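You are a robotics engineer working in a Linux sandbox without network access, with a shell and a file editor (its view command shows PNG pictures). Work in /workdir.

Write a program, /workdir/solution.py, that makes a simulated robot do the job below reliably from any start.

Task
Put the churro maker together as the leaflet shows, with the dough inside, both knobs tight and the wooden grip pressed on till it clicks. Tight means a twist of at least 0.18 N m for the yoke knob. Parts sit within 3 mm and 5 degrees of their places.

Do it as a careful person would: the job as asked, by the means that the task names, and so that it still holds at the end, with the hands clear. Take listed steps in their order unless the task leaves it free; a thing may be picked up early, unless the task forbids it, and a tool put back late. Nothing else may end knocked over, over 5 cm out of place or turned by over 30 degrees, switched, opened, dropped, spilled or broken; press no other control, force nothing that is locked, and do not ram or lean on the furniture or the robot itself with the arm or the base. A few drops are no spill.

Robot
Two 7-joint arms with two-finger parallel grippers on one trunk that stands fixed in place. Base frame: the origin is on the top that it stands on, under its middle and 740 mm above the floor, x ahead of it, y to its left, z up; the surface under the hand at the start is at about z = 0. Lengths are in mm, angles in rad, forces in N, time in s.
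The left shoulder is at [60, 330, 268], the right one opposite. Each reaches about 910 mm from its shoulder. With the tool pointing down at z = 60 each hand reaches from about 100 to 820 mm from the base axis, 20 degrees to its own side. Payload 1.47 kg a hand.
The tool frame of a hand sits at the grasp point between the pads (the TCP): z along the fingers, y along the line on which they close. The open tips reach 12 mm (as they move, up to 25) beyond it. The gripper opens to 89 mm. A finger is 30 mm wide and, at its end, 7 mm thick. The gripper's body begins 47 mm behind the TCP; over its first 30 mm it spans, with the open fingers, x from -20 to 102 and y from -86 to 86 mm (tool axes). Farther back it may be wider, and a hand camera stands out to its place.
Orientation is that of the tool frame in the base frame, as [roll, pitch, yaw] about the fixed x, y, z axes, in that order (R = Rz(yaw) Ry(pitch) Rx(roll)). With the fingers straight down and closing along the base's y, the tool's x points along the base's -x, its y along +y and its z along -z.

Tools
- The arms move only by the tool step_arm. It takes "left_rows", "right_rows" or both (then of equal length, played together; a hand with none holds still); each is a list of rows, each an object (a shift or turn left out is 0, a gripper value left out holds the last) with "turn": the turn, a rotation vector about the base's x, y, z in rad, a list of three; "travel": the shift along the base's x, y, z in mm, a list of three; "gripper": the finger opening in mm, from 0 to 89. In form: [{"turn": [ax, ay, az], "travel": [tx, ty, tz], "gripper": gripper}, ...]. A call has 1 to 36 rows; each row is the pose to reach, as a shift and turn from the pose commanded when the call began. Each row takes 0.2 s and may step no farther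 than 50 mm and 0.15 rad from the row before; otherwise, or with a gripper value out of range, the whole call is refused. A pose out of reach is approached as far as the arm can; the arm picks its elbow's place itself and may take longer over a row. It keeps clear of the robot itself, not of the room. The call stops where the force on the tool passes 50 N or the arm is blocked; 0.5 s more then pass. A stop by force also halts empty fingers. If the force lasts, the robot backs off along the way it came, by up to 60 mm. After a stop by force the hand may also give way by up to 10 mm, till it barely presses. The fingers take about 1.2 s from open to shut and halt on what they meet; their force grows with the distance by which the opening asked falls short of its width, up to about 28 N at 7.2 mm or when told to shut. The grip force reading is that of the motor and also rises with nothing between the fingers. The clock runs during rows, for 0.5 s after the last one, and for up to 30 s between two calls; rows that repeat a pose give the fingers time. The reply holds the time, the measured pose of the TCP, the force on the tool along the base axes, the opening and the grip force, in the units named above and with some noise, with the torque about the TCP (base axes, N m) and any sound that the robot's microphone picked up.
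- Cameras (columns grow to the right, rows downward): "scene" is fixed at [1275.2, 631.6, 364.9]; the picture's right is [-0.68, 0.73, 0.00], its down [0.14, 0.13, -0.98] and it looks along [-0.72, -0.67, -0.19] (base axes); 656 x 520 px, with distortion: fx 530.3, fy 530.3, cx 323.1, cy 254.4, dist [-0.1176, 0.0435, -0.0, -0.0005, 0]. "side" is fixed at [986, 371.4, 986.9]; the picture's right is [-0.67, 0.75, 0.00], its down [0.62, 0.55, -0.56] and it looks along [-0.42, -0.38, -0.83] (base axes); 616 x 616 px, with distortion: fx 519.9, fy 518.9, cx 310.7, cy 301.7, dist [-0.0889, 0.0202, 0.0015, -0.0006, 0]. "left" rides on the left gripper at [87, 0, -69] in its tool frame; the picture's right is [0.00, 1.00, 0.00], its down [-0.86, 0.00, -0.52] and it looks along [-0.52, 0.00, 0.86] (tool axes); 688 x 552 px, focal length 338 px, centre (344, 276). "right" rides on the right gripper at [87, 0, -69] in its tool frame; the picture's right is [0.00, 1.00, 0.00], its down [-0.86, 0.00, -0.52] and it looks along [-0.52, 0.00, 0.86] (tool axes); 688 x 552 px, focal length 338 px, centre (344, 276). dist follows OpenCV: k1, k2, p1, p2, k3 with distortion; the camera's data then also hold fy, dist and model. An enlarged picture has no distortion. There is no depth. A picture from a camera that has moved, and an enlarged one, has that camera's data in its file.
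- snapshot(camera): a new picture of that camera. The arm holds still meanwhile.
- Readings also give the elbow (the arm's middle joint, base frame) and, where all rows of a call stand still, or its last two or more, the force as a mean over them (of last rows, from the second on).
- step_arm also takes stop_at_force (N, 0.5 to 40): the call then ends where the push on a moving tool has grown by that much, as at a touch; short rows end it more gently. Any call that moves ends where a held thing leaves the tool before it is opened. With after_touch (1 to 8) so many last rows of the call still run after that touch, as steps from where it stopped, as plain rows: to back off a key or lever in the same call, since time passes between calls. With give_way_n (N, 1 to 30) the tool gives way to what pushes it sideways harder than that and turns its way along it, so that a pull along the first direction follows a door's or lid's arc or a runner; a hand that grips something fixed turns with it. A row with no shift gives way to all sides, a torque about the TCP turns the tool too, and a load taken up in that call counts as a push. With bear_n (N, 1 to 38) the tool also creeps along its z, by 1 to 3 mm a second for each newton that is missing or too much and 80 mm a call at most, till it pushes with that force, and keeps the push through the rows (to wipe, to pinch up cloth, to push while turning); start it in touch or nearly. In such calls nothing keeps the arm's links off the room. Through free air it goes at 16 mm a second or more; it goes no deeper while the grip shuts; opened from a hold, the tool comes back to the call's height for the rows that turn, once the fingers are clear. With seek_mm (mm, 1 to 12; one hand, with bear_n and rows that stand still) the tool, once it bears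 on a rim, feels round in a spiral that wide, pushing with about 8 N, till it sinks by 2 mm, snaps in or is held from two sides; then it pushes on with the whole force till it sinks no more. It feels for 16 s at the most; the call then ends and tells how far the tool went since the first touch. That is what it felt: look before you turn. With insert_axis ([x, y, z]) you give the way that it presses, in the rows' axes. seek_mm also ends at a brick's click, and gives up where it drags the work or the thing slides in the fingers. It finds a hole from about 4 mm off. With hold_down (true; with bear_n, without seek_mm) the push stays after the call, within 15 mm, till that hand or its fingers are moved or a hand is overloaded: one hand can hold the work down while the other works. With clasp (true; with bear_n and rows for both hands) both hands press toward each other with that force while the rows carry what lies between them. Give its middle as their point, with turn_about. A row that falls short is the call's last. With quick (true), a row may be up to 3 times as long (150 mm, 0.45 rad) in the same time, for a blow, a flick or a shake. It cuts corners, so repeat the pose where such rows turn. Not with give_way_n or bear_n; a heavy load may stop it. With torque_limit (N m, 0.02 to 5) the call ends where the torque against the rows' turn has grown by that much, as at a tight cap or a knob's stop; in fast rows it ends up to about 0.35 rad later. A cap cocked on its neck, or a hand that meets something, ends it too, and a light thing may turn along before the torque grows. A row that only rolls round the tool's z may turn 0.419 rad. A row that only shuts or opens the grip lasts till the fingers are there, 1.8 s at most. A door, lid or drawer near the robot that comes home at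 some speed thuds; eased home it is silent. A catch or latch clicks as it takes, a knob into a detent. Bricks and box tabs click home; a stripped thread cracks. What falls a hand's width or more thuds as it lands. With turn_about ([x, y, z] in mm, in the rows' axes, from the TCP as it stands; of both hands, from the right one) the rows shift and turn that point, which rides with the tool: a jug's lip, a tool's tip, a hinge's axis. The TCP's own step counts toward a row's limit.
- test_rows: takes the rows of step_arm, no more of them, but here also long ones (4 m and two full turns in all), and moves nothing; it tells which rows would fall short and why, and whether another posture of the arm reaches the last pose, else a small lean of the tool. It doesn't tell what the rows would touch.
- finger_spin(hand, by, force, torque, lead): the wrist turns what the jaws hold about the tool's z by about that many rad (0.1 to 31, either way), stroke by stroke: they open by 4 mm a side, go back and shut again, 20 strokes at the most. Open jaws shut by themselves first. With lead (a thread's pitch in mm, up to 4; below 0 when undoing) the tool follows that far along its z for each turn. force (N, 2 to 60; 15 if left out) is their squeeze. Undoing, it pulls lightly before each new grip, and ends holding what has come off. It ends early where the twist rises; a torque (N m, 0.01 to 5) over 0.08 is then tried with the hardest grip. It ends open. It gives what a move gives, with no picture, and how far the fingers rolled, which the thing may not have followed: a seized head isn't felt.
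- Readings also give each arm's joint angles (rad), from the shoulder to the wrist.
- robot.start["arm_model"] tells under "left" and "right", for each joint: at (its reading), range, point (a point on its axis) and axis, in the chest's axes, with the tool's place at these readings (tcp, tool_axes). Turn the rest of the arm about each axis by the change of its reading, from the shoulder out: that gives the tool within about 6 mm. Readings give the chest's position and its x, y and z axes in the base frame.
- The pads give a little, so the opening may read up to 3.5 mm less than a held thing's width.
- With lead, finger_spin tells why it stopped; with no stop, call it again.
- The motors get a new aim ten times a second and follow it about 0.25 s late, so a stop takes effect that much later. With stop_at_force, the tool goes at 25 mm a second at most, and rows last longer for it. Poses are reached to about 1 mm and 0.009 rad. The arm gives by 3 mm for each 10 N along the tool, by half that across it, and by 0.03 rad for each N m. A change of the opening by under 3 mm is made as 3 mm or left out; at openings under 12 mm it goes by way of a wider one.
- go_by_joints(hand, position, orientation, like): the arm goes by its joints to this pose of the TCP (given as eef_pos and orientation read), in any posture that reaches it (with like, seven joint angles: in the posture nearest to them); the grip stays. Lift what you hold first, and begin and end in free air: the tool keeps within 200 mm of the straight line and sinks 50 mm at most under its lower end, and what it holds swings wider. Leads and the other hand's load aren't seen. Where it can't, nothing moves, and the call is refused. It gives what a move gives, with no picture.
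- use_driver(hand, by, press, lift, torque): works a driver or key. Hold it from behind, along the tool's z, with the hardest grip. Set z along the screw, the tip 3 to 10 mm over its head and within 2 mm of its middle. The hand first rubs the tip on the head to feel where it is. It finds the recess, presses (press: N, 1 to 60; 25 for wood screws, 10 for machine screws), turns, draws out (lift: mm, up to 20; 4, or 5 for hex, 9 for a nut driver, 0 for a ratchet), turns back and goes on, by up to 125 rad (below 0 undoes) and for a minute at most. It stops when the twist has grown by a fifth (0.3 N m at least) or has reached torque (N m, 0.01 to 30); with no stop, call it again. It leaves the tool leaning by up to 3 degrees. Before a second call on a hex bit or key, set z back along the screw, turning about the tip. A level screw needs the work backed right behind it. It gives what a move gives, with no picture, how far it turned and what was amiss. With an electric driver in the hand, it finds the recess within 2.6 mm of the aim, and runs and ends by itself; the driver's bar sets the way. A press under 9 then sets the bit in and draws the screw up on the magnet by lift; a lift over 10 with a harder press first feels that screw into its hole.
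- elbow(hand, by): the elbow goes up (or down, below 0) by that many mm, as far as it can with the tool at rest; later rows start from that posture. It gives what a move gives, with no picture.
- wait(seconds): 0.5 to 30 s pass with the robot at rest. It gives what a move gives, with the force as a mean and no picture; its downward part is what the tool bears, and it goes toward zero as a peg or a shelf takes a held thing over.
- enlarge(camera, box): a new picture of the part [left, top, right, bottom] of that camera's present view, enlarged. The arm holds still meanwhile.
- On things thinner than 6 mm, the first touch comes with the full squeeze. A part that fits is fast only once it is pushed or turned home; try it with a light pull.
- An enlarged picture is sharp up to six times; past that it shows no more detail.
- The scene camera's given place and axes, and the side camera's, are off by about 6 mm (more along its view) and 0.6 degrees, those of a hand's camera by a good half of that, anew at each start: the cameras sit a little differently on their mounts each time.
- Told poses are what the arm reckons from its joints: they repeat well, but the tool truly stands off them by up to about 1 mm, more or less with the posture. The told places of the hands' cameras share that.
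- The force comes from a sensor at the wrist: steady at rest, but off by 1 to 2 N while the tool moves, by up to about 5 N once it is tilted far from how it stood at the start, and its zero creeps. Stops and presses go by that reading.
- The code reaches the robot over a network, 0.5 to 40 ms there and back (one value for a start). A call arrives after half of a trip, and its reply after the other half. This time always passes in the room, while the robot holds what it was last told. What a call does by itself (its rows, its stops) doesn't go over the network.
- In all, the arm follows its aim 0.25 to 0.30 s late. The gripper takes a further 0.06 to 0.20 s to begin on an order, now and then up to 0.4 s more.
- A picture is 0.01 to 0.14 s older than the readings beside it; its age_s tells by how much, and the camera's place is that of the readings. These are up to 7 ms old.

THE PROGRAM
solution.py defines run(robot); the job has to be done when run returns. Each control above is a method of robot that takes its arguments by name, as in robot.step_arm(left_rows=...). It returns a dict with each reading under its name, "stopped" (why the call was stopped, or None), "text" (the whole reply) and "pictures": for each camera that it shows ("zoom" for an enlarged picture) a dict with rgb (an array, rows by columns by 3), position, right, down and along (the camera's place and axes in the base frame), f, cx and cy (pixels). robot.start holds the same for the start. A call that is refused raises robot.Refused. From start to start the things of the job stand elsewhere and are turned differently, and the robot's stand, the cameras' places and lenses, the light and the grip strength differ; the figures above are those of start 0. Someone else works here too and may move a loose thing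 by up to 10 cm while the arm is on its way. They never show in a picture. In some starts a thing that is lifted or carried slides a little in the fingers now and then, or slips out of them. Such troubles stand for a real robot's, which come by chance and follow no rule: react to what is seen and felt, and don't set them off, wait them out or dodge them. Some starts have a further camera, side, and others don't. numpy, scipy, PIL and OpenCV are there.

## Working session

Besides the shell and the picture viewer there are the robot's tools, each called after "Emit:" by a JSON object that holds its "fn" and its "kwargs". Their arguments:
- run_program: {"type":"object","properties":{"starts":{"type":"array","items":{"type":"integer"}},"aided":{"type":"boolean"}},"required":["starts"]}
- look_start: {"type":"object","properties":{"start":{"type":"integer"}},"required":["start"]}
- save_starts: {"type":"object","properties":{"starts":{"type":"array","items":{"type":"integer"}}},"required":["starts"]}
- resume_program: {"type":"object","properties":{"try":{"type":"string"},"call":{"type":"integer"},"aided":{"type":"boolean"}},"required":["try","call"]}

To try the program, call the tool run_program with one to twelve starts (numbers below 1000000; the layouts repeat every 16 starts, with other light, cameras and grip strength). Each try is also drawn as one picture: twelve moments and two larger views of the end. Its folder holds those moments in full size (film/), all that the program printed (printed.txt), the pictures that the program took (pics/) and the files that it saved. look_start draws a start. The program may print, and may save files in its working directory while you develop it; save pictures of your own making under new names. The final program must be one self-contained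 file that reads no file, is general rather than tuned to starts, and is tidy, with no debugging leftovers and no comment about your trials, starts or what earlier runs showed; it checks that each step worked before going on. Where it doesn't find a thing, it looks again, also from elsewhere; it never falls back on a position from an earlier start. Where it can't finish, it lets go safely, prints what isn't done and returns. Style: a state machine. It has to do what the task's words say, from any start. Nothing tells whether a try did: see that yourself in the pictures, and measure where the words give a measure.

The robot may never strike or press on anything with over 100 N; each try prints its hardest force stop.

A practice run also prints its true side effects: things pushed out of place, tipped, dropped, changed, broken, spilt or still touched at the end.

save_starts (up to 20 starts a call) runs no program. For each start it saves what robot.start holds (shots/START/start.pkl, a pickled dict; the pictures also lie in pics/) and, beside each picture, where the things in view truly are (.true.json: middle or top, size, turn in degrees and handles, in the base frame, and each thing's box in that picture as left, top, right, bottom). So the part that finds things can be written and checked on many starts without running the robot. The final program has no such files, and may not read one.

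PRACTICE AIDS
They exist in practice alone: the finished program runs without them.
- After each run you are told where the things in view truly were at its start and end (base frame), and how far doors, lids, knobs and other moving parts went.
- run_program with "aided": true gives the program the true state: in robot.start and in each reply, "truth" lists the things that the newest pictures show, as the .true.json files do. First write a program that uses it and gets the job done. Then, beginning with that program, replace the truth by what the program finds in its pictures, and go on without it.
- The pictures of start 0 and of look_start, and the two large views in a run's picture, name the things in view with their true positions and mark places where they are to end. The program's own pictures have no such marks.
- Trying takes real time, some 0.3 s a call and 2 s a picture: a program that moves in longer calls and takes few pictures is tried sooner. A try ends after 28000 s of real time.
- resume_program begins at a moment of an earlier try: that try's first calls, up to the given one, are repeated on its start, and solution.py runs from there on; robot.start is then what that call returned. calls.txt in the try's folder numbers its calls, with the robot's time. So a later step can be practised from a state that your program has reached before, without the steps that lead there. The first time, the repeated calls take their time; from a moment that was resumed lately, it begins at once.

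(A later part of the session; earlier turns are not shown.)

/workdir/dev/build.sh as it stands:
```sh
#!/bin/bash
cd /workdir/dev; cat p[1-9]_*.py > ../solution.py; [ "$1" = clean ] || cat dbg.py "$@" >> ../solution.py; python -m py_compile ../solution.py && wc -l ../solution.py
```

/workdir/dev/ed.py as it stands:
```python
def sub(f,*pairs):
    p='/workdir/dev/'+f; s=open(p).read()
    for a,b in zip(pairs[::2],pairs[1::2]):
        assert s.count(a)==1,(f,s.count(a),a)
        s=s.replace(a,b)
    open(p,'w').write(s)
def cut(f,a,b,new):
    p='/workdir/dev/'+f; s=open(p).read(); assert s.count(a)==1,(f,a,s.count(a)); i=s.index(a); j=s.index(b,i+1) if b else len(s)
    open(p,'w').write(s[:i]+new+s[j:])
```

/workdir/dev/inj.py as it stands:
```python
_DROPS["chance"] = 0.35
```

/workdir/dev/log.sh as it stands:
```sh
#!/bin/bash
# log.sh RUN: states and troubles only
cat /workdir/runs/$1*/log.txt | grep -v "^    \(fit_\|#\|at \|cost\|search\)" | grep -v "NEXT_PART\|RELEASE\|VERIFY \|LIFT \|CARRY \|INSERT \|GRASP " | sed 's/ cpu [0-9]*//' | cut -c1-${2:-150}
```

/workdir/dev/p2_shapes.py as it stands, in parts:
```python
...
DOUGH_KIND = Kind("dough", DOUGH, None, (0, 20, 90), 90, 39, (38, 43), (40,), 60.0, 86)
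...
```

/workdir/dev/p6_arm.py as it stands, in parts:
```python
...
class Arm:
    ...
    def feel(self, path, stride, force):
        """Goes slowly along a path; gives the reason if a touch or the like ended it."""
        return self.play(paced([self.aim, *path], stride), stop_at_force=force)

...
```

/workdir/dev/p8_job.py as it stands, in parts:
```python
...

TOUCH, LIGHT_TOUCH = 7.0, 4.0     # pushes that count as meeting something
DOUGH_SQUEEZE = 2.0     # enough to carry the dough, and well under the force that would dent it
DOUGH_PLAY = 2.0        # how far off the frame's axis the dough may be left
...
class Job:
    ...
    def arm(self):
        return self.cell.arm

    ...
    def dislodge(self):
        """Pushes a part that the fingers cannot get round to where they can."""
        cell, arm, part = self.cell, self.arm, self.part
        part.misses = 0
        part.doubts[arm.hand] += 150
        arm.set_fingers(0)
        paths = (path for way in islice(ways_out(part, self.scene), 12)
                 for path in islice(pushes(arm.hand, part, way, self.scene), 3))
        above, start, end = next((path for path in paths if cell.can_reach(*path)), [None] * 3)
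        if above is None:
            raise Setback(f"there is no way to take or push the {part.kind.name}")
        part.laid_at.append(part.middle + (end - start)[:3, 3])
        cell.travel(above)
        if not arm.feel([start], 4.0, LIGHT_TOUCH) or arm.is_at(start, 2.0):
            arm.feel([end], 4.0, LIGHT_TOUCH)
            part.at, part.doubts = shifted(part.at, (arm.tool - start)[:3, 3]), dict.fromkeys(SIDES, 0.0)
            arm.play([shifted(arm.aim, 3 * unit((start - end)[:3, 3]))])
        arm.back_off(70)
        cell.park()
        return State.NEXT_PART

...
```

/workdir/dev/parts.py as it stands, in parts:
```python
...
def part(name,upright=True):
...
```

Emit:
{"fn": "resume_program", "kwargs": {"try": "039_start124", "call": 193, "aided": true}}

```text
start 124: the program ran to its end; ended at 557 s after 91 calls; force stops 0; side effects: none; picture: runs/043_start124/film.png
truly, at the start (base frame, mm): star nozzle middle [681.0, -134.0, 34.0], turned -103.0 degrees; dough barrel middle [640.0, 8.0, 55.0], turned 110.0 degrees; roll of dough middle [595.0, 99.0, 41.0], turned 74.0 degrees; plunger middle [397.0, -188.0, 57.0], turned -44.0 degrees; yoke bar middle [260.0, 50.0, 30.0], turned -180.0 degrees; yoke knob middle [74.0, -97.0, 23.0], turned -15.0 degrees; yoke knob middle [330.0, 4.0, 23.0], turned 87.0 degrees; plunger grip middle [258.0, -42.0, 29.0], turned 131.0 degrees; churro maker frame middle [460.0, -55.0, 98.0], turned -180.0 degrees; churro work board middle [460.0, -25.0, 19.0], turned -180.0 degrees; leaflet middle [669.0, -328.0, 133.0], turned 178.0 degrees
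truly, at the end (base frame, mm): star nozzle middle [460.0, -55.0, 68.0], turned -134.0 degrees; dough barrel middle [460.0, -55.0, 115.0], turned 109.0 degrees; roll of dough middle [460.0, -53.0, 101.0], turned 41.0 degrees; plunger middle [460.0, -55.0, 175.0], turned -31.0 degrees; yoke bar middle [460.0, -55.0, 163.0], turned 0.0 degrees; yoke knob middle [74.0, -97.0, 23.0], turned -15.0 degrees; yoke knob middle [296.0, 195.0, 11.0], turned -68.0 degrees; plunger grip middle [258.0, -42.0, 29.0], turned 131.0 degrees; churro maker frame middle [460.0, -55.0, 98.0], turned -180.0 degrees; churro work board middle [460.0, -25.0, 19.0], turned -180.0 degrees; leaflet middle [669.0, -328.0, 133.0], turned 178.0 degrees
done: ['nozzle', 'barrel', 'dough', 'plunger', 'yoke']
```

```bash
cd /workdir/dev; for r in 040 041 042 043; do echo == $r; ./log.sh $r 150; done
```

```text
== 040
[   0.0 #391] LOCATE yoke right [-0.  -0.9 -0.5  2.3 -0.4  1.6  0.5]
[ 968.8 #417] DISLODGE yoke right 
[ 991.4 #425] LOCATE yoke right [-0.3 -0.8 -0.4  2.4 -0.3  1.5  0.3]
[1000.7 #433] DISLODGE yoke right 
[1025.2 #441] LOCATE yoke right [-0.2 -0.8 -0.4  2.3 -0.3  1.6  0.4]
[1034.2 #449] DISLODGE yoke right 
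[1058.5 #457] LOCATE yoke right [-0.2 -0.8 -0.4  2.3 -0.3  1.6  0.4]
[1098.5 #482] LOCATE knob right [ 0.5  0.1  0.1  2.  -0.   1.1  0.6]
Not done: knob, knob, grip
== 041
[   0.0 #84] LOCATE nozzle right [-0.1 -0.8 -0.5  2.3 -0.3  1.6  0.4]
[ 278.1 #104] DISLODGE nozzle right 
[ 306.2 #112] LOCATE nozzle right [-0.3 -0.8 -0.3  2.3 -0.2  1.5  0.3]
LIFT: stopped in row 4 (right hand): the held thing left the tool; the commanded pose is now the measured one
[ 333.7 #127] RECOVER nozzle right [ 0.5  0.6 -0.2  1.7 -0.2  1.   0.8]
[ 343.7 #131] LOCATE nozzle right [-0.  -0.9 -0.5  2.3 -0.4  1.6  0.5]
[ 399.6 #161] LOCATE barrel right [ 0.8  0.3 -0.2  2.   0.1  0.9 -0. ]
Not done: barrel, dough, plunger, yoke, knob, knob, grip
== 042
[   0.0 #387] LOCATE yoke left [ 0.1 -0.9 -0.6  2.3 -0.4  1.6  0.5]
[ 817.9 #401] DISLODGE yoke left 
[ 850.7 #410] LOCATE yoke left [-0.2 -0.8 -0.4  2.3 -0.3  1.6  0.4]
[ 891.9 #435] LOCATE knob left [ 0.8  0.4 -0.1  1.5  0.   1.2  0.7]
Not done: knob, knob, grip
== 043
[   0.0 #193] LOCATE yoke left [-0.2 -0.8 -0.4  2.3 -0.3  1.6  0.4]
[ 405.9 #207] DISLODGE yoke left 
[ 429.2 #215] LOCATE yoke left [-0.1 -0.8 -0.4  2.3 -0.3  1.6  0.4]
[ 436.5 #223] DISLODGE yoke left 
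[ 472.5 #233] LOCATE yoke left [-0.3 -0.8 -0.3  2.4 -0.2  1.5  0.3]
LIFT: stopped in row 5 (left hand): the held thing left the tool; the commanded pose is now the measured one
[ 490.9 #248] RECOVER yoke left [ 0.6  0.1  0.2  2.4 -0.   0.6 -1.3]
[ 502.3 #253] LOCATE yoke left [-0.5 -0.7 -0.2  2.4 -0.1  1.5  0.2]
[ 556.6 #284] LOCATE knob left [ 0.5  0.3  0.3  1.7 -0.1  1.2  0.8]
Not done: knob, knob, grip
```

```bash
cd /workdir/dev; grep -A5 "DISLODGE\|LOCATE" ../runs/040*/log.txt | grep -v "fit_" | cut -c1-200 | head -40; echo; grep -A7 "DISLODGE\|GRASP" ../runs/043*/log.txt | cut -c1-200 | head -44
```

```text
[   0.0 #391 cpu 1] LOCATE yoke right [-0.  -0.9 -0.5  2.3 -0.4  1.6  0.5]
    search yoke [(0.59, [364.0, 22.0, 18.0], 0), (0.58, [364.0, 22.0, 18.0], 0), (0.58, [364.0, 22.0, 18.0], 0)]
    search yoke [(0.27, [448.0, -14.0, 93.0], 2), (0.27, [448.0, -14.0, 93.0], 2), (0.25, [439.0, -15.0, 97.0], 4)]
    search yoke [(0.74, [365.0, 22.0, 18.0], 0), (0.73, [365.0, 22.0, 18.0], 0), (0.71, [366.0, 22.0, 18.0], 0)]
    search yoke [(0.82, [365.0, 22.0, 18.0], 0), (0.82, [365.0, 22.0, 18.0], 0), (0.42, [364.0, 25.0, 30.0], 0)]
    at [364.7  22.4  12. ] tilt 0.0 yaw 19  | true err [ 0.7  0.4 -0. ] tilt 0
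[ 968.8 #417 cpu 35] DISLODGE yoke right 
    #421 step_arm p [287.9, -3.4, 41.6] F [-0.1, -0.1, 0.0] T [0.0, -0.03, 0.02] w 0.0 sq 17.7 []
    #422 step_arm p [297.8, -0.7, 41.1] F [0.2, 0.1, 0.0] T [-0.03, 0.01, 0.01] w 0.0 sq 18.1 ['stopped in row 5 (right hand): the force on the tool changed by as much as was asked; the commanded pose
[ 991.4 #425 cpu 35] NEXT_PART yoke right 
[ 991.4 #425 cpu 35] LOCATE yoke right [-0.3 -0.8 -0.4  2.4 -0.3  1.5  0.3]
    search yoke [(0.81, [373.0, 25.0, 18.0], 0), (0.81, [373.0, 25.0, 18.0], 0), (0.81, [373.0, 25.0, 18.0], 0)]
    at [373.3  25.4  12. ] tilt 0.0 yaw 19  | true err [ 0.3  0.4 -0. ] tilt 0
[1000.7 #433 cpu 38] DISLODGE yoke right 
    #437 step_arm p [458.3, 54.9, 41.1] F [-0.1, 0.0, 0.2] T [-0.01, -0.02, 0.01] w 0.0 sq 20.5 []
    #438 step_arm p [446.4, 50.6, 40.4] F [0.0, -0.1, -0.1] T [-0.01, -0.02, 0.01] w 0.0 sq 20.8 ['stopped in row 5 (right hand): the force on the tool changed by as much as was asked; the commanded p
[1025.2 #441 cpu 38] NEXT_PART yoke right 
[1025.2 #441 cpu 38] LOCATE yoke right [-0.2 -0.8 -0.4  2.3 -0.3  1.6  0.4]
    search yoke [(0.82, [363.0, 22.0, 18.0], 0), (0.82, [363.0, 22.0, 18.0], 0), (0.42, [362.0, 25.0, 30.0], 0)]
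    at [363.   21.8  12. ] tilt 0.0 yaw 19  | true err [ 0.  -0.2 -0. ] tilt 0
[1034.2 #449 cpu 41] DISLODGE yoke right 
    #453 step_arm p [342.3, -21.3, 40.7] F [-0.2, -0.1, 0.1] T [0.0, -0.04, 0.01] w 0.0 sq 23.0 []
    #454 step_arm p [360.4, 17.3, 40.8] F [-0.1, -0.4, 0.1] T [-0.01, -0.05, 0.01] w 0.0 sq 23.0 []
[1058.5 #457 cpu 41] NEXT_PART yoke right 
[1058.5 #457 cpu 41] LOCATE yoke right [-0.2 -0.8 -0.4  2.3 -0.3  1.6  0.4]
    search yoke [(0.73, [359.0, 51.0, 18.0], 0), (0.73, [359.0, 51.0, 18.0], 0), (0.73, [359.0, 51.0, 18.0], 0)]
    at [359.1  50.7  12. ] tilt 0.0 yaw 34  | true err [ 0.1  0.7 -0. ] tilt 0
[1067.1 #465 cpu 45] GRASP yoke right 
    #470 step_arm p [359.6, 50.4, 39.9] F [-0.2, -0.2, 0.1] T [0.02, -0.04, 0.01] w 46.0 sq 0.0 []
--
[1098.5 #482 cpu 46] LOCATE knob right [ 0.5  0.1  0.1  2.  -0.   1.1  0.6]
Not done: knob, knob, grip

[ 405.9 #207 cpu 11] DISLODGE yoke left 
    #211 step_arm p [291.0, -73.5, 41.4] F [0.1, -0.2, 0.1] T [0.02, 0.02, 0.0] w 0.0 sq 22.6 []
    #212 step_arm p [301.4, -56.6, 41.7] F [0.0, -0.3, 0.3] T [0.03, 0.0, 0.0] w 0.0 sq 22.3 ['stopped in row 7 (left hand): the force on the tool changed by as much as was asked; the commanded pose n
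[ 429.2 #215 cpu 11] NEXT_PART yoke left 
[ 429.2 #215 cpu 11] LOCATE yoke left [-0.1 -0.8 -0.4  2.3 -0.3  1.6  0.4]
    search yoke [(0.9, [344.0, 12.0, 18.0], 0), (0.9, [344.0, 12.0, 18.0], 0), (0.9, [344.0, 12.0, 18.0], 0)]
    at [343.7  12.   12. ] tilt 0.0 yaw 59  | true err [-0.3 -0.  -0. ] tilt 180
[ 436.5 #223 cpu 14] DISLODGE yoke left 
    #228 step_arm p [296.9, -65.0, 41.5] F [-0.1, -0.4, 0.3] T [0.05, -0.01, 0.0] w 0.0 sq 22.8 []
    #229 step_arm p [319.3, -27.8, 41.3] F [-0.4, -0.7, 0.2] T [0.04, -0.03, 0.0] w 0.0 sq 22.5 []
[ 472.5 #233 cpu 23] NEXT_PART yoke left 
[ 472.5 #233 cpu 23] LOCATE yoke left [-0.3 -0.8 -0.3  2.4 -0.2  1.5  0.3]
    search yoke [(0.86, [364.0, 45.0, 18.0], 0), (0.86, [364.0, 45.0, 18.0], 0), (0.28, [367.0, 37.0, 30.0], 0)]
    at [363.9  44.7  12. ] tilt 0.0 yaw 59  | true err [-0.1 -0.3 -0. ] tilt 180
[ 480.8 #241 cpu 25] GRASP yoke left 
    fit_001 yoke 0.92 [363.9  44.6  12. ] tilt 0.0 yaw 59 | in tool [ 0.  -0.5 51.4] tilt 0.2 yaw 180 | true err [-0.1 -0.4 -0. ] tilt 180
    #246 step_arm p [363.7, 44.8, 40.4] F [-0.4, 0.0, 0.1] T [-0.01, -0.05, 0.0] w 46.1 sq 0.1 []
    cost 9 hold [ 0.1  0.  28.2] tilt 0.0 yaw 0 w 29.9 sq 28.2 F [-1.   0.9  1.7]
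[ 489.3 #247 cpu 25] LIFT yoke left 
    #248 step_arm p [364.3, 44.5, 70.6] F [0.0, -0.2, -0.1] T [0.02, 0.0, -0.01] w 0.0 sq 7.3 ['stopped in row 5 (left hand): the held thing left the tool; the commanded pose is now the measured one']
LIFT: stopped in row 5 (left hand): the held thing left the tool; the commanded pose is now the measured one
[ 490.9 #248 cpu 25] RECOVER yoke left [ 0.6  0.1  0.2  2.4 -0.   0.6 -1.3]
--
[ 522.8 #267 cpu 35] GRASP yoke left 
    fit_002 yoke 0.93 [364.9  43.7  12. ] tilt 0.0 yaw 59 | in tool [ 0.7 -0.6 51.7] tilt 0.2 yaw -180 | true err [-0.1 -0.3 -0. ] tilt 180
    #272 step_arm p [365.0, 43.3, 39.1] F [-0.1, -0.3, 0.3] T [0.04, 0.0, 0.01] w 45.5 sq 0.0 []
    cost 10 hold [-0.2  0.  27.1] tilt 0.2 yaw 0 w 29.9 sq 27.7 F [ 0.2 -0.2  0.4]
[ 535.4 #273 cpu 35] LIFT yoke left 
[ 536.8 #274 cpu 35] CARRY yoke left 
[ 542.4 #276 cpu 35] INSERT yoke left 
    fit_003 yoke 0.84 [460.4 -54.1 239.2] tilt 0.2 yaw 0 | in tool [-0.2 -0.1 27.2] tilt 0.2 yaw -0 | true err [ 0.4 -0.1  0.2] tilt 180
```

```bash
cd /workdir/dev; cat > x.py <<'E'
from ed import *
sub('p8_job.py','''            arm.feel([end], 4.0, LIGHT_TOUCH)
''','''            arm.feel([end], 4.0, LIGHT_TOUCH if part.kind is DOUGH_KIND else FIRM_TOUCH)
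''','''TOUCH, LIGHT_TOUCH = 7.0, 4.0     # pushes that count as meeting something
''','''LIGHT_TOUCH, TOUCH, FIRM_TOUCH = 4.0, 7.0, 12.0     # pushes that count as meeting something
''')
E
python x.py; ./build.sh inj.py
```

```text
2162 ../solution.py
```

Emit:
{"fn": "run_program", "kwargs": {"starts": [128,129,131,132,133,134,135,137,139,141], "aided": true}}

```text
start 128: the program ran to its end; ended at 734 s after 369 calls; force stops 0; side effects: none; picture: runs/044_start128/film.png
truly, at the start (base frame, mm): star nozzle middle [643.0, -154.0, 34.0], turned 99.0 degrees; dough barrel middle [864.0, -12.0, 55.0], turned 70.0 degrees; roll of dough middle [634.0, 111.0, 41.0], turned 166.0 degrees; plunger middle [307.0, -160.0, 57.0], turned 77.0 degrees; yoke bar middle [310.0, 50.0, 30.0], turned -180.0 degrees; yoke knob middle [161.0, -135.0, 23.0], turned -35.0 degrees; yoke knob middle [263.0, -11.0, 23.0], turned -102.0 degrees; plunger grip middle [132.0, 9.0, 29.0], turned 175.0 degrees; churro maker frame middle [510.0, -55.0, 98.0], turned -180.0 degrees; churro work board middle [510.0, -25.0, 19.0], turned -180.0 degrees; leaflet middle [771.0, -320.0, 133.0], turned -178.0 degrees
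truly, at the end (base frame, mm): star nozzle middle [511.0, -54.0, 68.0], turned 101.0 degrees; dough barrel middle [512.0, -54.0, 115.0], turned 63.0 degrees; roll of dough middle [510.0, -54.0, 101.0], turned 156.0 degrees; plunger middle [512.0, -54.0, 175.0], turned 107.0 degrees; yoke bar middle [350.0, 7.0, 18.0], turned -179.0 degrees; yoke knob middle [161.0, -135.0, 23.0], turned -35.0 degrees; yoke knob middle [263.0, -11.0, 23.0], turned -102.0 degrees; plunger grip middle [132.0, 9.0, 29.0], turned 175.0 degrees
done: ['nozzle', 'barrel', 'dough', 'plunger']

start 129: the program ran to its end; ended at 1947 s after 848 calls; force stops 0; side effects: none; picture: runs/044_start129/film.png
truly, at the start (base frame, mm): star nozzle middle [732.0, -145.0, 34.0], turned 162.0 degrees; dough barrel middle [695.0, -4.0, 55.0], turned 70.0 degrees; roll of dough middle [577.0, 55.0, 41.0], turned 27.0 degrees; plunger middle [323.0, -221.0, 49.0], turned -14.0 degrees; yoke bar middle [310.0, 50.0, 30.0], turned 180.0 degrees; yoke knob middle [376.0, -2.0, 23.0], turned -137.0 degrees; yoke knob middle [90.0, -70.0, 13.0], turned -82.0 degrees; plunger grip middle [180.0, -135.0, 29.0], turned 1.0 degrees; churro maker frame middle [510.0, -55.0, 98.0], turned 180.0 degrees; churro work board middle [510.0, -25.0, 19.0], turned 180.0 degrees
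truly, at the end (base frame, mm): star nozzle middle [511.0, -56.0, 68.0], turned -176.0 degrees; dough barrel middle [510.0, -56.0, 115.0], turned 85.0 degrees; roll of dough middle [509.0, -54.0, 101.0], turned 61.0 degrees; plunger middle [509.0, -56.0, 175.0], turned -159.0 degrees; yoke bar middle [509.0, -56.0, 163.0], turned -180.0 degrees; yoke knob middle [566.0, -55.0, 180.0], turned -134.0 degrees; yoke knob middle [454.0, -55.0, 180.0], turned 19.0 degrees; plunger grip middle [509.0, -56.0, 223.0], turned 5.0 degrees
done: ['nozzle', 'barrel', 'dough', 'plunger', 'yoke', 'knob', 'knob', 'grip']

start 131: the program ran to its end; ended at 1347 s after 577 calls; force stops 0; side effects: none; picture: runs/044_start131/film.png
truly, at the start (base frame, mm): star nozzle middle [459.0, -203.0, 22.0], turned 29.0 degrees; dough barrel middle [812.0, -74.0, 55.0], turned 102.0 degrees; roll of dough middle [736.0, 94.0, 41.0], turned -14.0 degrees; plunger middle [286.0, -168.0, 57.0], turned 37.0 degrees; yoke bar middle [310.0, 50.0, 30.0], turned 180.0 degrees; yoke knob middle [231.0, -7.0, 23.0], turned -43.0 degrees; yoke knob middle [129.0, -105.0, 23.0], turned 149.0 degrees; plunger grip middle [196.0, -138.0, 29.0], turned 171.0 degrees; churro maker frame middle [510.0, -55.0, 98.0], turned -180.0 degrees; churro work board middle [510.0, -25.0, 19.0], turned -180.0 degrees
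truly, at the end (base frame, mm): star nozzle middle [511.0, -54.0, 68.0], turned 29.0 degrees; dough barrel middle [511.0, -55.0, 115.0], turned 115.0 degrees; roll of dough middle [509.0, -55.0, 101.0], turned -35.0 degrees; plunger middle [511.0, -55.0, 175.0], turned 51.0 degrees; yoke bar middle [510.0, -55.0, 163.0], turned 180.0 degrees; yoke knob middle [566.0, -55.0, 180.0], turned -12.0 degrees; yoke knob middle [454.0, -55.0, 180.0], turned 126.0 degrees; plunger grip middle [511.0, -55.0, 223.0], turned -24.0 degrees
done: ['nozzle', 'barrel', 'dough', 'plunger', 'yoke', 'knob', 'knob', 'grip']

start 132: the program ran to its end; ended at 1338 s after 501 calls; force stops 0; side effects: cm nozzle was dropped, not set down; picture: runs/044_start132/film.png
truly, at the start (base frame, mm): star nozzle middle [456.0, -211.0, 20.0], turned 27.0 degrees; dough barrel middle [776.0, 18.0, 55.0], turned 165.0 degrees; roll of dough middle [537.0, 83.0, 41.0], turned 110.0 degrees; plunger middle [550.0, -180.0, 57.0], turned 8.0 degrees; yoke bar middle [310.0, 50.0, 30.0], turned -180.0 degrees; yoke knob middle [175.0, -129.0, 23.0], turned -32.0 degrees; yoke knob middle [175.0, -77.0, 23.0], turned 3.0 degrees; plunger grip middle [256.0, -88.0, 29.0], turned 84.0 degrees; churro maker frame middle [510.0, -55.0, 98.0], turned -180.0 degrees; churro work board middle [510.0, -25.0, 19.0], turned -180.0 degrees
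truly, at the end (base frame, mm): star nozzle middle [510.0, -55.0, 68.0], turned 122.0 degrees; dough barrel middle [510.0, -55.0, 115.0], turned 157.0 degrees; roll of dough middle [510.0, -56.0, 101.0], turned 96.0 degrees; plunger middle [510.0, -55.0, 175.0], turned 22.0 degrees; yoke bar middle [510.0, -55.0, 163.0], turned 180.0 degrees; yoke knob middle [454.0, -55.0, 180.0], turned -15.0 degrees; yoke knob middle [566.0, -55.0, 180.0], turned 12.0 degrees; plunger grip middle [510.0, -55.0, 223.0], turned 83.0 degrees
done: ['nozzle', 'barrel', 'dough', 'plunger', 'yoke', 'knob', 'knob', 'grip']

start 133: the program ran to its end; ended at 1514 s after 655 calls; force stops 0; side effects: none; picture: runs/044_start133/film.png
truly, at the start (base frame, mm): star nozzle middle [693.0, -148.0, 32.0], turned 87.0 degrees; dough barrel middle [814.0, -22.0, 55.0], turned 14.0 degrees; roll of dough middle [702.0, 63.0, 41.0], turned -146.0 degrees; plunger middle [306.0, -148.0, 57.0], turned 132.0 degrees; yoke bar middle [310.0, 50.0, 30.0], turned -180.0 degrees; yoke knob middle [180.0, -180.0, 23.0], turned -28.0 degrees; yoke knob middle [236.0, -211.0, 13.0], turned 2.0 degrees; plunger grip middle [121.0, -72.0, 29.0], turned 100.0 degrees; churro maker frame middle [510.0, -55.0, 98.0], turned -180.0 degrees; churro work board middle [510.0, -25.0, 19.0], turned -180.0 degrees; leaflet middle [773.0, -322.0, 133.0], turned 179.0 degrees
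truly, at the end (base frame, mm): star nozzle middle [510.0, -55.0, 68.0], turned -71.0 degrees; dough barrel middle [511.0, -54.0, 115.0], turned 167.0 degrees; roll of dough middle [511.0, -54.0, 101.0], turned -157.0 degrees; plunger middle [511.0, -54.0, 175.0], turned 157.0 degrees; yoke bar middle [350.0, 94.0, 27.0], turned -49.0 degrees; yoke knob middle [180.0, -180.0, 23.0], turned -28.0 degrees; yoke knob middle [236.0, -211.0, 13.0], turned 2.0 degrees; plunger grip middle [121.0, -72.0, 29.0], turned 100.0 degrees
done: ['nozzle', 'barrel', 'dough', 'plunger']

start 134: the program ran to its end; ended at 1959 s after 855 calls; force stops 0; side effects: none; picture: runs/044_start134/film.png
truly, at the start (base frame, mm): star nozzle middle [687.0, -148.0, 34.0], turned 103.0 degrees; dough barrel middle [789.0, -83.0, 55.0], turned 87.0 degrees; roll of dough middle [573.0, 91.0, 41.0], turned 80.0 degrees; plunger middle [442.0, -162.0, 57.0], turned -88.0 degrees; yoke bar middle [310.0, 50.0, 30.0], turned -180.0 degrees; yoke knob middle [190.0, -183.0, 23.0], turned 155.0 degrees; yoke knob middle [146.0, -45.0, 23.0], turned -3.0 degrees; plunger grip middle [363.0, -43.0, 29.0], turned -104.0 degrees; churro maker frame middle [510.0, -55.0, 98.0], turned -180.0 degrees; churro work board middle [510.0, -25.0, 19.0], turned -180.0 degrees; leaflet middle [749.0, -330.0, 133.0], turned 179.0 degrees
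truly, at the end (base frame, mm): star nozzle middle [510.0, -56.0, 68.0], turned 69.0 degrees; dough barrel middle [511.0, -55.0, 115.0], turned 103.0 degrees; roll of dough middle [509.0, -54.0, 101.0], turned -172.0 degrees; plunger middle [511.0, -55.0, 175.0], turned -167.0 degrees; yoke bar middle [510.0, -55.0, 163.0], turned 180.0 degrees; yoke knob middle [566.0, -55.0, 180.0], turned -179.0 degrees; yoke knob middle [454.0, -55.0, 180.0], turned -172.0 degrees; plunger grip middle [511.0, -55.0, 223.0], turned 26.0 degrees
done: ['nozzle', 'barrel', 'dough', 'plunger', 'yoke', 'knob', 'knob', 'grip']

start 135: the program ran to its end; ended at 809 s after 429 calls; force stops 0; side effects: cm nozzle on the floor; picture: runs/044_start135/film.png
truly, at the start (base frame, mm): star nozzle middle [518.0, -209.0, 22.0], turned -118.0 degrees; dough barrel middle [805.0, -90.0, 55.0], turned 111.0 degrees; roll of dough middle [742.0, 103.0, 41.0], turned 68.0 degrees; plunger middle [295.0, -180.0, 57.0], turned -54.0 degrees; yoke bar middle [310.0, 50.0, 30.0], turned -180.0 degrees; yoke knob middle [129.0, 10.0, 23.0], turned 163.0 degrees; yoke knob middle [187.0, -132.0, 23.0], turned 106.0 degrees; plunger grip middle [360.0, -14.0, 29.0], turned -139.0 degrees; churro maker frame middle [510.0, -55.0, 98.0], turned -180.0 degrees; churro work board middle [510.0, -25.0, 19.0], turned -180.0 degrees
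truly, at the end (base frame, mm): star nozzle middle [-4095.0, 514.0, -719.0], turned 101.0 degrees; dough barrel middle [805.0, -90.0, 55.0], turned 111.0 degrees; roll of dough middle [742.0, 103.0, 41.0], turned 68.0 degrees; plunger middle [295.0, -180.0, 57.0], turned -54.0 degrees; yoke bar middle [310.0, 50.0, 30.0], turned -180.0 degrees; yoke knob middle [129.0, 10.0, 23.0], turned 163.0 degrees; yoke knob middle [187.0, -132.0, 23.0], turned 106.0 degrees; plunger grip middle [360.0, -14.0, 29.0], turned -139.0 degrees
done: []

start 137: the program ran to its end; ended at 2588 s after 975 calls; force stops 0; side effects: cm plunger on the floor; cm barrel was dropped, not set down; cm plunger was dropped, not set down; cm nozzle was dropped, not set down; picture: runs/044_start137/film.png
truly, at the start (base frame, mm): star nozzle middle [728.0, -112.0, 34.0], turned -106.0 degrees; dough barrel middle [845.0, -66.0, 55.0], turned 82.0 degrees; roll of dough middle [440.0, 54.0, 41.0], turned 17.0 degrees; plunger middle [613.0, -180.0, 57.0], turned 93.0 degrees; yoke bar middle [310.0, 50.0, 30.0], turned 180.0 degrees; yoke knob middle [270.0, -100.0, 23.0], turned -58.0 degrees; yoke knob middle [140.0, -135.0, 23.0], turned 38.0 degrees; plunger grip middle [162.0, 1.0, 29.0], turned 4.0 degrees; churro maker frame middle [510.0, -55.0, 98.0], turned -180.0 degrees; churro work board middle [510.0, -25.0, 19.0], turned -180.0 degrees
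truly, at the end (base frame, mm): star nozzle middle [511.0, -56.0, 68.0], turned -73.0 degrees; dough barrel middle [512.0, -55.0, 115.0], turned -160.0 degrees; roll of dough middle [513.0, -54.0, 101.0], turned -29.0 degrees; plunger middle [661.0, 1397.0, -726.0], turned 11.0 degrees; yoke bar middle [310.0, 50.0, 30.0], turned 180.0 degrees; yoke knob middle [270.0, -100.0, 23.0], turned -58.0 degrees; yoke knob middle [140.0, -135.0, 23.0], turned 38.0 degrees; plunger grip middle [162.0, 1.0, 29.0], turned 4.0 degrees
done: ['nozzle', 'barrel', 'dough']

start 139: the program ran to its end; ended at 1082 s after 398 calls; force stops 0; side effects: none; picture: runs/044_start139/film.png
truly, at the start (base frame, mm): star nozzle middle [675.0, -159.0, 34.0], turned -24.0 degrees; dough barrel middle [698.0, 7.0, 55.0], turned -77.0 degrees; roll of dough middle [609.0, 119.0, 41.0], turned -124.0 degrees; plunger middle [366.0, -63.0, 57.0], turned -39.0 degrees; yoke bar middle [310.0, 50.0, 30.0], turned -180.0 degrees; yoke knob middle [236.0, -63.0, 23.0], turned -71.0 degrees; yoke knob middle [149.0, -66.0, 23.0], turned -32.0 degrees; plunger grip middle [272.0, -136.0, 29.0], turned -160.0 degrees; churro maker frame middle [510.0, -55.0, 98.0], turned -180.0 degrees; churro work board middle [510.0, -25.0, 19.0], turned -180.0 degrees
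truly, at the end (base frame, mm): star nozzle middle [509.0, -56.0, 68.0], turned -45.0 degrees; dough barrel middle [509.0, -56.0, 115.0], turned -75.0 degrees; roll of dough middle [509.0, -54.0, 101.0], turned -61.0 degrees; plunger middle [510.0, -55.0, 175.0], turned -71.0 degrees; yoke bar middle [510.0, -55.0, 163.0], turned 180.0 degrees; yoke knob middle [566.0, -55.0, 180.0], turned -59.0 degrees; yoke knob middle [454.0, -55.0, 180.0], turned -10.0 degrees; plunger grip middle [510.0, -55.0, 223.0], turned -154.0 degrees
done: ['nozzle', 'barrel', 'dough', 'plunger', 'yoke', 'knob', 'knob', 'grip']

start 141: the program ran to its end; ended at 1329 s after 543 calls; force stops 0; side effects: none; picture: runs/044_start141/film.png
truly, at the start (base frame, mm): star nozzle middle [649.0, -167.0, 34.0], turned 104.0 degrees; dough barrel middle [820.0, -24.0, 55.0], turned -83.0 degrees; roll of dough middle [502.0, 60.0, 41.0], turned 170.0 degrees; plunger middle [322.0, -63.0, 57.0], turned -29.0 degrees; yoke bar middle [310.0, 50.0, 30.0], turned -180.0 degrees; yoke knob middle [208.0, -79.0, 23.0], turned -90.0 degrees; yoke knob middle [113.0, -80.0, 23.0], turned -86.0 degrees; plunger grip middle [194.0, -168.0, 29.0], turned 157.0 degrees; churro maker frame middle [510.0, -55.0, 98.0], turned -180.0 degrees; churro work board middle [510.0, -25.0, 19.0], turned -180.0 degrees
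truly, at the end (base frame, mm): star nozzle middle [509.0, -55.0, 68.0], turned -23.0 degrees; dough barrel middle [510.0, -54.0, 115.0], turned -88.0 degrees; roll of dough middle [511.0, -54.0, 101.0], turned -35.0 degrees; plunger middle [510.0, -55.0, 175.0], turned -14.0 degrees; yoke bar middle [509.0, -55.0, 163.0], turned 180.0 degrees; yoke knob middle [454.0, -55.0, 180.0], turned -79.0 degrees; yoke knob middle [566.0, -55.0, 180.0], turned -88.0 degrees; plunger grip middle [510.0, -55.0, 223.0], turned 168.0 degrees
done: ['nozzle', 'barrel', 'dough', 'plunger', 'yoke', 'knob', 'knob', 'grip']
```

```bash
cd /workdir/dev; for r in ../runs/044_*; do echo $r inj $(grep -c "    INJECTED" $r/log.txt) real $(grep -c "^[A-Z_]*: .*\(left the tool\|slipped out\)" $r/log.txt) disl $(grep -c "\] DISLODGE" $r/log.txt); done; for r in 044_start128 044_start133; do echo == $r; ./log.sh $r 130 | sed -n '/LOCATE yoke/,$p' | head -24; done
```

```text
../runs/044_start128 inj 2 real 0 disl 11
../runs/044_start129 inj 6 real 2 disl 2
../runs/044_start131 inj 5 real 0 disl 0
../runs/044_start132 inj 4 real 1 disl 0
../runs/044_start133 inj 2 real 0 disl 0
../runs/044_start134 inj 4 real 5 disl 1
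../runs/044_start135 inj 1 real 0 disl 0
../runs/044_start137 inj 5 real 1 disl 1
../runs/044_start139 inj 2 real 2 disl 0
../runs/044_start141 inj 4 real 0 disl 0
== 044_start128
[ 379.8 #179] LOCATE yoke left [ 0.8  0.4 -0.1  1.4  0.   1.3 -0.2]
    INJECTED drop at [380.2, 6.3, 175.4]
CARRY: INJECTED drop
[ 399.6 #196] RECOVER yoke left [ 0.6  0.   0.1  2.2 -0.   0.9  0.8]
[ 408.7 #200] LOCATE yoke left [-0.1 -0.9 -0.5  2.3 -0.4  1.6  0.4]
[ 432.1 #214] DISLODGE yoke left 
DISLODGE: there is no way to take or push the yoke
[ 437.3 #215] RECOVER yoke left [ 0.7 -0.   0.2  2.3  0.   0.9  1.4]
[ 448.2 #219] LOCATE yoke left [-0.  -0.9 -0.5  2.3 -0.4  1.6  0.5]
[ 459.6 #229] DISLODGE yoke right 
DISLODGE: there is no way to take or push the yoke
[ 464.8 #230] RECOVER yoke right [ 1.2 -0.  -0.3  2.2 -0.   0.9 -1.7]
[ 477.9 #235] LOCATE yoke right [-0.1 -0.8 -0.4  2.3 -0.3  1.6  0.4]
[ 486.5 #243] DISLODGE yoke right 
DISLODGE: there is no way to take or push the yoke
[ 491.6 #244] RECOVER yoke right [ 0.7 -0.   0.1  2.2  0.   0.9 -1.7]
[ 504.9 #249] LOCATE yoke right [-0.4 -0.8 -0.3  2.4 -0.2  1.5  0.3]
[ 516.3 #259] DISLODGE yoke left 
DISLODGE: there is no way to take or push the yoke
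[ 521.6 #260] RECOVER yoke left [ 0.9 -0.  -0.1  2.3  0.   0.9 -1.7]
[ 534.7 #265] LOCATE yoke left [-0.2 -0.8 -0.4  2.3 -0.3  1.6  0.3]
[ 543.3 #273] DISLODGE yoke left 
DISLODGE: there is no way to take or push the yoke
[ 548.3 #274] RECOVER yoke left [ 0.6 -0.   0.2  2.3  0.   0.9 -1.8]
== 044_start133
[ 475.2 #226] LOCATE yoke left [ 0.5  0.4  0.2  1.4 -0.1  1.3 -0.1]
    INJECTED drop at [495.3, -49.0, 281.3]
CARRY: INJECTED drop
[ 495.8 #243] RECOVER yoke left [ 0.4  0.4  0.4  1.4 -0.2  1.4  0.8]
[ 504.9 #247] LOCATE yoke left [-0.4 -0.8 -0.3  2.4 -0.2  1.5  0.2]
    test: left hand would fall short: row 18, 19, 20, 21, 22, 24 (row 18: joint 7 at its end (1 is at the shoulder); short by 2.0 
    test: left hand would fall short: row 18, 19, 20, 21, 22 (row 18: joint 7 at its end (1 is at the shoulder); short by 1.0 mm a
    test: left hand would fall short: row 19, 20, 21, 22, 23, 24, 25 (row 19: joint 7 at its end (1 is at the shoulder); short by 
    test: left hand would fall short: row 21, 22, 23, 24, 25 (row 21: joint 7 at its end (1 is at the shoulder); short by 3.0 mm a
    test: left hand would fall short: row 20, 21, 22, 23, 24 (row 20: joint 7 at its end (1 is at the shoulder); short by 3.0 mm a
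LOCATE: the yoke is not to be seen
[ 601.3 #288] RECOVER yoke right [-1.7 -1.1  1.4  1.3  1.1  1.5  1.4]
[ 620.4 #293] LOCATE yoke right [-0.2 -0.8 -0.4  2.3 -0.3  1.6  0.4]
    test: right hand would fall short: row 19, 20, 21, 22 (row 19: joint 7 at its end (1 is at the shoulder); short by 5.0 mm and 
    test: right hand would fall short: row 19, 20, 21, 22, 23 (row 19: joint 7 at its end (1 is at the shoulder); short by 3.0 mm 
LOCATE: the yoke is not to be seen
[ 692.5 #325] RECOVER yoke right [ 0.3  0.4  0.4  1.4 -0.3  1.2  2.1]
[ 708.9 #329] LOCATE yoke right [-0.4 -0.8 -0.3  2.4 -0.2  1.5  0.2]
    test: right hand would fall short: row 19, 20, 21, 22 (row 19: joint 7 at its end (1 is at the shoulder); short by 5.0 mm and 
    test: right hand would fall short: row 19, 20, 21, 22, 23 (row 19: joint 7 at its end (1 is at the shoulder); short by 3.0 mm 
LOCATE: the yoke is not to be seen
[ 781.9 #361] RECOVER yoke right [-0.1  0.5  0.9  1.4 -0.6  1.2  2.2]
[ 798.5 #365] LOCATE yoke right [-0.9 -0.7  0.1  2.4  0.   1.5 -0.1]
    test: right hand would fall short: row 19, 20, 21, 22 (row 19: joint 7 at its end (1 is at the shoulder); short by 5.0 mm and 
```

```bash
cd /workdir/dev; for r in 044_start135 044_start137 039_start122; do echo == $r; ./log.sh $r 130 | grep -B3 -m1 "not to be seen" ; ./log.sh $r 130 | grep "INJECTED drop at" | tail -1; done; echo; for r in ../runs/044_*; do grep -h "left the tool'\|left the tool;" $r/log.txt | grep "#" | cut -c1-60; done; ./log.sh 044_start134 140 | grep -v "LOCATE\|RECOVER\|test:" | head -40
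```

```text
== 044_start135
CARRY: INJECTED drop
[ 132.0 #46] RECOVER nozzle right [ 0.4  0.2  0.2  1.8 -0.   1.1  0. ]
[ 140.6 #50] LOCATE nozzle right [-0.3 -0.8 -0.3  2.3 -0.2  1.5  0.3]
LOCATE: the nozzle is not to be seen
    INJECTED drop at [515.0, -75.6, 229.9]
== 044_start137
SET_DOWN: INJECTED drop
[1502.8 #656] RECOVER plunger right [-0.1  0.6  0.9  1.6 -0.5  1.1  0. ]
[1514.0 #661] LOCATE plunger right [-0.2 -0.8 -0.4  2.3 -0.3  1.6  0.4]
LOCATE: the plunger is not to be seen
    INJECTED drop at [554.1, 28.8, 217.4]
== 039_start122
CARRY: INJECTED drop
[ 136.8 #46] RECOVER nozzle right [-0.1  0.2  0.7  1.8 -0.1  1.1  0.1]
[ 145.1 #50] LOCATE nozzle right [-0.8 -0.7  0.   2.4  0.   1.5 -0. ]
LOCATE: the nozzle is not to be seen
    INJECTED drop at [522.4, -61.3, 248.6]

    #142 step_arm p [553.4, 10.8, 231.0] F [-0.6, 0.4, 0.4] 
    #402 step_arm p [493.7, 9.8, 267.6] F [0.2, -0.3, 0.7] T
    #459 step_arm p [537.0, 127.4, 165.8] F [0.0, -1.8, 1.8]
    #262 step_arm p [628.1, 33.5, 212.2] F [-0.3, -0.3, 0.1]
    #187 step_arm p [551.7, 55.7, 46.4] F [0.7, -0.4, 1.1] T
    #241 step_arm p [461.9, 84.7, 41.8] F [-0.6, 0.9, 0.1] T
    #244 step_arm p [461.8, 84.8, 41.9] F [-0.9, 0.4, 0.1] T
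    #310 step_arm p [475.5, -117.0, 264.9] F [0.1, 0.2, -0.2
    #400 step_arm p [475.7, 64.7, 153.1] F [0.3, 0.1, 0.1] T
    #517 step_arm p [394.5, 37.0, 78.2] F [0.2, 0.2, -0.1] T
    #665 step_arm p [372.2, -41.8, 210.9] F [-0.3, 0.7, 0.0]
    #743 step_arm p [319.8, -33.2, 173.3] F [0.0, 0.9, -0.1]
    #226 step_arm p [539.5, 81.9, 175.1] F [-0.4, -0.1, -0.6
    #46 step_arm p [656.7, -142.0, 185.1] F [0.0, 0.4, -0.1]
    #147 step_arm p [510.2, -55.3, 250.8] F [0.5, 0.1, -0.7]
[   0.0 #0] SURVEY nozzle left 
    frame [510.3 -54.4  12. ] tilt 0.0 yaw 180 [('nozzle', [688.0, -148.0, 34.0]), ('barrel', [790.0, -82.0, 54.0]), ('dough', [574.0, 92.0,
GRASP: the nozzle is no longer where it was
[ 173.4 #65] SET_DOWN nozzle right 
[ 251.9 #112] SET_DOWN barrel right 
    INJECTED drop at [520.0, -38.9, 253.4]
CARRY: INJECTED drop
[ 399.0 #190] SET_DOWN dough right 
    INJECTED drop at [521.1, 67.2, 186.8]
SET_DOWN: INJECTED drop
[ 470.1 #219] SET_DOWN dough right 
[ 513.3 #247] SET_DOWN dough right 
[ 571.8 #283] CENTRE dough right 
CARRY: stopped in row 8 (right hand): the held thing left the tool; the commanded pose is now the measured one
[ 789.5 #373] SET_DOWN plunger right 
[ 832.9 #397] SET_DOWN plunger right 
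SET_DOWN: stopped in row 6 (right hand): the held thing left the tool; the commanded pose is now the measured one
[ 882.4 #426] SET_DOWN plunger right 
    INJECTED drop at [397.6, 20.5, 160.9]
CARRY: INJECTED drop
[ 997.8 #494] DISLODGE yoke right 
LIFT: stopped in row 4 (right hand): the held thing left the tool; the commanded pose is now the measured one
    INJECTED drop at [367.9, -23.9, 196.0]
CARRY: INJECTED drop
[1248.0 #611] TIGHTEN knob right 
[1451.4 #640] TIGHTEN knob left 
CARRY: stopped in row 6 (right hand): the held thing left the tool; the commanded pose is now the measured one
[1697.1 #690] SET_DOWN grip right 
[1737.3 #718] SET_DOWN grip right 
CARRY: stopped in row 9 (right hand): the held thing left the tool; the commanded pose is now the measured one
[1822.5 #768] SET_DOWN grip right 
[1861.1 #797] SET_DOWN grip right 
[1910.1 #827] HOLD_ROD grip right 
[1924.8 #834] PRESS grip right 
[1951.1 #853] FINISH grip right 
The churro maker is put together.
```

```bash
cd /workdir/dev; ./log.sh 044_start137 140 | grep -v "RECOVER\|test:" | cut -c1-110 | head -60
```

```text
[   0.0 #0] SURVEY nozzle left 
    frame [510.  -54.3  12. ] tilt 0.0 yaw 180 [('nozzle', [729.0, -113.0, 37.0]), ('barrel', [845.0, -66.0, 5
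[  95.0 #25] LOCATE nozzle left [-0.1  0.8  1.3  1.3 -0.7  1.5 -1.6]
GRASP: the nozzle is no longer where it was
[ 138.7 #44] LOCATE nozzle right [-0.4 -0.8 -0.3  2.4 -0.2  1.5  0.2]
    INJECTED drop at [626.7, -52.8, 227.6]
CARRY: INJECTED drop
[ 189.2 #71] LOCATE nozzle right [-0.6 -0.7 -0.2  2.4 -0.1  1.5  0.1]
[ 244.5 #94] SET_DOWN nozzle left 
[ 258.1 #102] LOCATE nozzle left [ 0.2  0.9 -0.   1.1  0.5  1.5  0.8]
[ 308.5 #117] SET_DOWN nozzle left 
[ 322.6 #125] LOCATE nozzle left [-0.8  0.9  1.1  2.1 -2.8  0.4  2. ]
INSERT: the nozzle does not go in
[ 378.8 #159] SET_DOWN nozzle left 
[ 390.3 #167] LOCATE nozzle left [-0.2  0.6  1.3  2.2 -0.7  0.9  0.4]
INSERT: the nozzle does not go in
[ 462.3 #201] SET_DOWN nozzle left 
[ 473.7 #209] LOCATE nozzle left [-0.4  0.7  1.   1.8 -0.7  1.1  0.2]
CARRY: stopped in row 5 (left hand): the held thing left the tool; the commanded pose is now the measured one
[ 523.2 #231] LOCATE nozzle left [-0.2 -0.8 -0.4  2.3 -0.3  1.6  0.4]
[ 649.3 #288] LOCATE barrel right [-1.9 -0.4  2.4  1.9  0.3  0.9 -0.2]
[ 674.4 #303] SET_DOWN barrel right 
[ 687.7 #311] LOCATE barrel right [-1.8 -0.4  2.5  2.1  1.5  0.2 -1.4]
    INJECTED drop at [511.9, -48.8, 262.4]
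CARRY: INJECTED drop
[ 728.3 #333] LOCATE barrel right [-0.2 -0.8 -0.4  2.3 -0.3  1.6  0.4]
[ 922.8 #371] DISLODGE barrel right 
[ 985.6 #380] LOCATE barrel right [-0.2 -0.8 -0.4  2.3 -0.3  1.6  0.4]
[1037.5 #406] SET_DOWN barrel left 
[1052.9 #415] LOCATE barrel left [-0.1  1.   0.2  1.1  0.8  1.5  1. ]
INSERT: the barrel does not go in
[1114.7 #449] SET_DOWN barrel left 
[1126.5 #457] LOCATE barrel left [ 0.5  0.1  0.4  2.2 -0.1  0.9 -0.1]
INSERT: the barrel does not go in
[1196.7 #491] SET_DOWN barrel left 
[1207.6 #499] LOCATE barrel left [ 0.6  0.4  0.4  1.8 -0.2  1.  -0.1]
INSERT: the barrel does not go in
[1269.5 #536] LOCATE barrel left [-0.3 -0.8 -0.3  2.3 -0.2  1.5  0.3]
[1281.0 #544] LOCATE dough left [ 0.4  0.1  0.4  1.9 -0.   0.9 -1. ]
[1339.2 #569] CENTRE dough left 
[1355.2 #579] LOCATE plunger left [ 0.4  0.4  0.3  1.6 -0.2  1.2 -0.1]
    INJECTED drop at [613.3, -179.4, 206.2]
CARRY: INJECTED drop
[1402.2 #602] LOCATE plunger right [-0.5 -0.7 -0.2  2.4 -0.2  1.5  0.2]
[1441.7 #623] SET_DOWN plunger right 
    INJECTED drop at [502.9, -189.3, 174.9]
SET_DOWN: INJECTED drop
[1457.8 #632] LOCATE plunger right [-0.9 -0.7  0.1  2.4  0.   1.5 -0.1]
[1498.0 #653] SET_DOWN plunger right 
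    INJECTED drop at [554.1, 28.8, 217.4]
SET_DOWN: INJECTED drop
[1514.0 #661] LOCATE plunger right [-0.2 -0.8 -0.4  2.3 -0.3  1.6  0.4]
LOCATE: the plunger is not to be seen
[1631.9 #696] LOCATE plunger right [-0.2 -0.8 -0.4  2.3 -0.3  1.6  0.4]
LOCATE: the plunger is not to be seen
[1750.0 #731] LOCATE plunger right [-0.2 -0.8 -0.4  2.3 -0.3  1.6  0.4]
LOCATE: the plunger is not to be seen
[1871.7 #766] LOCATE plunger right [-0.2 -0.8 -0.4  2.3 -0.3  1.6  0.4]
LOCATE: the plunger is not to be seen
[1992.0 #801] LOCATE plunger right [-0.2 -0.8 -0.4  2.3 -0.3  1.6  0.4]
```

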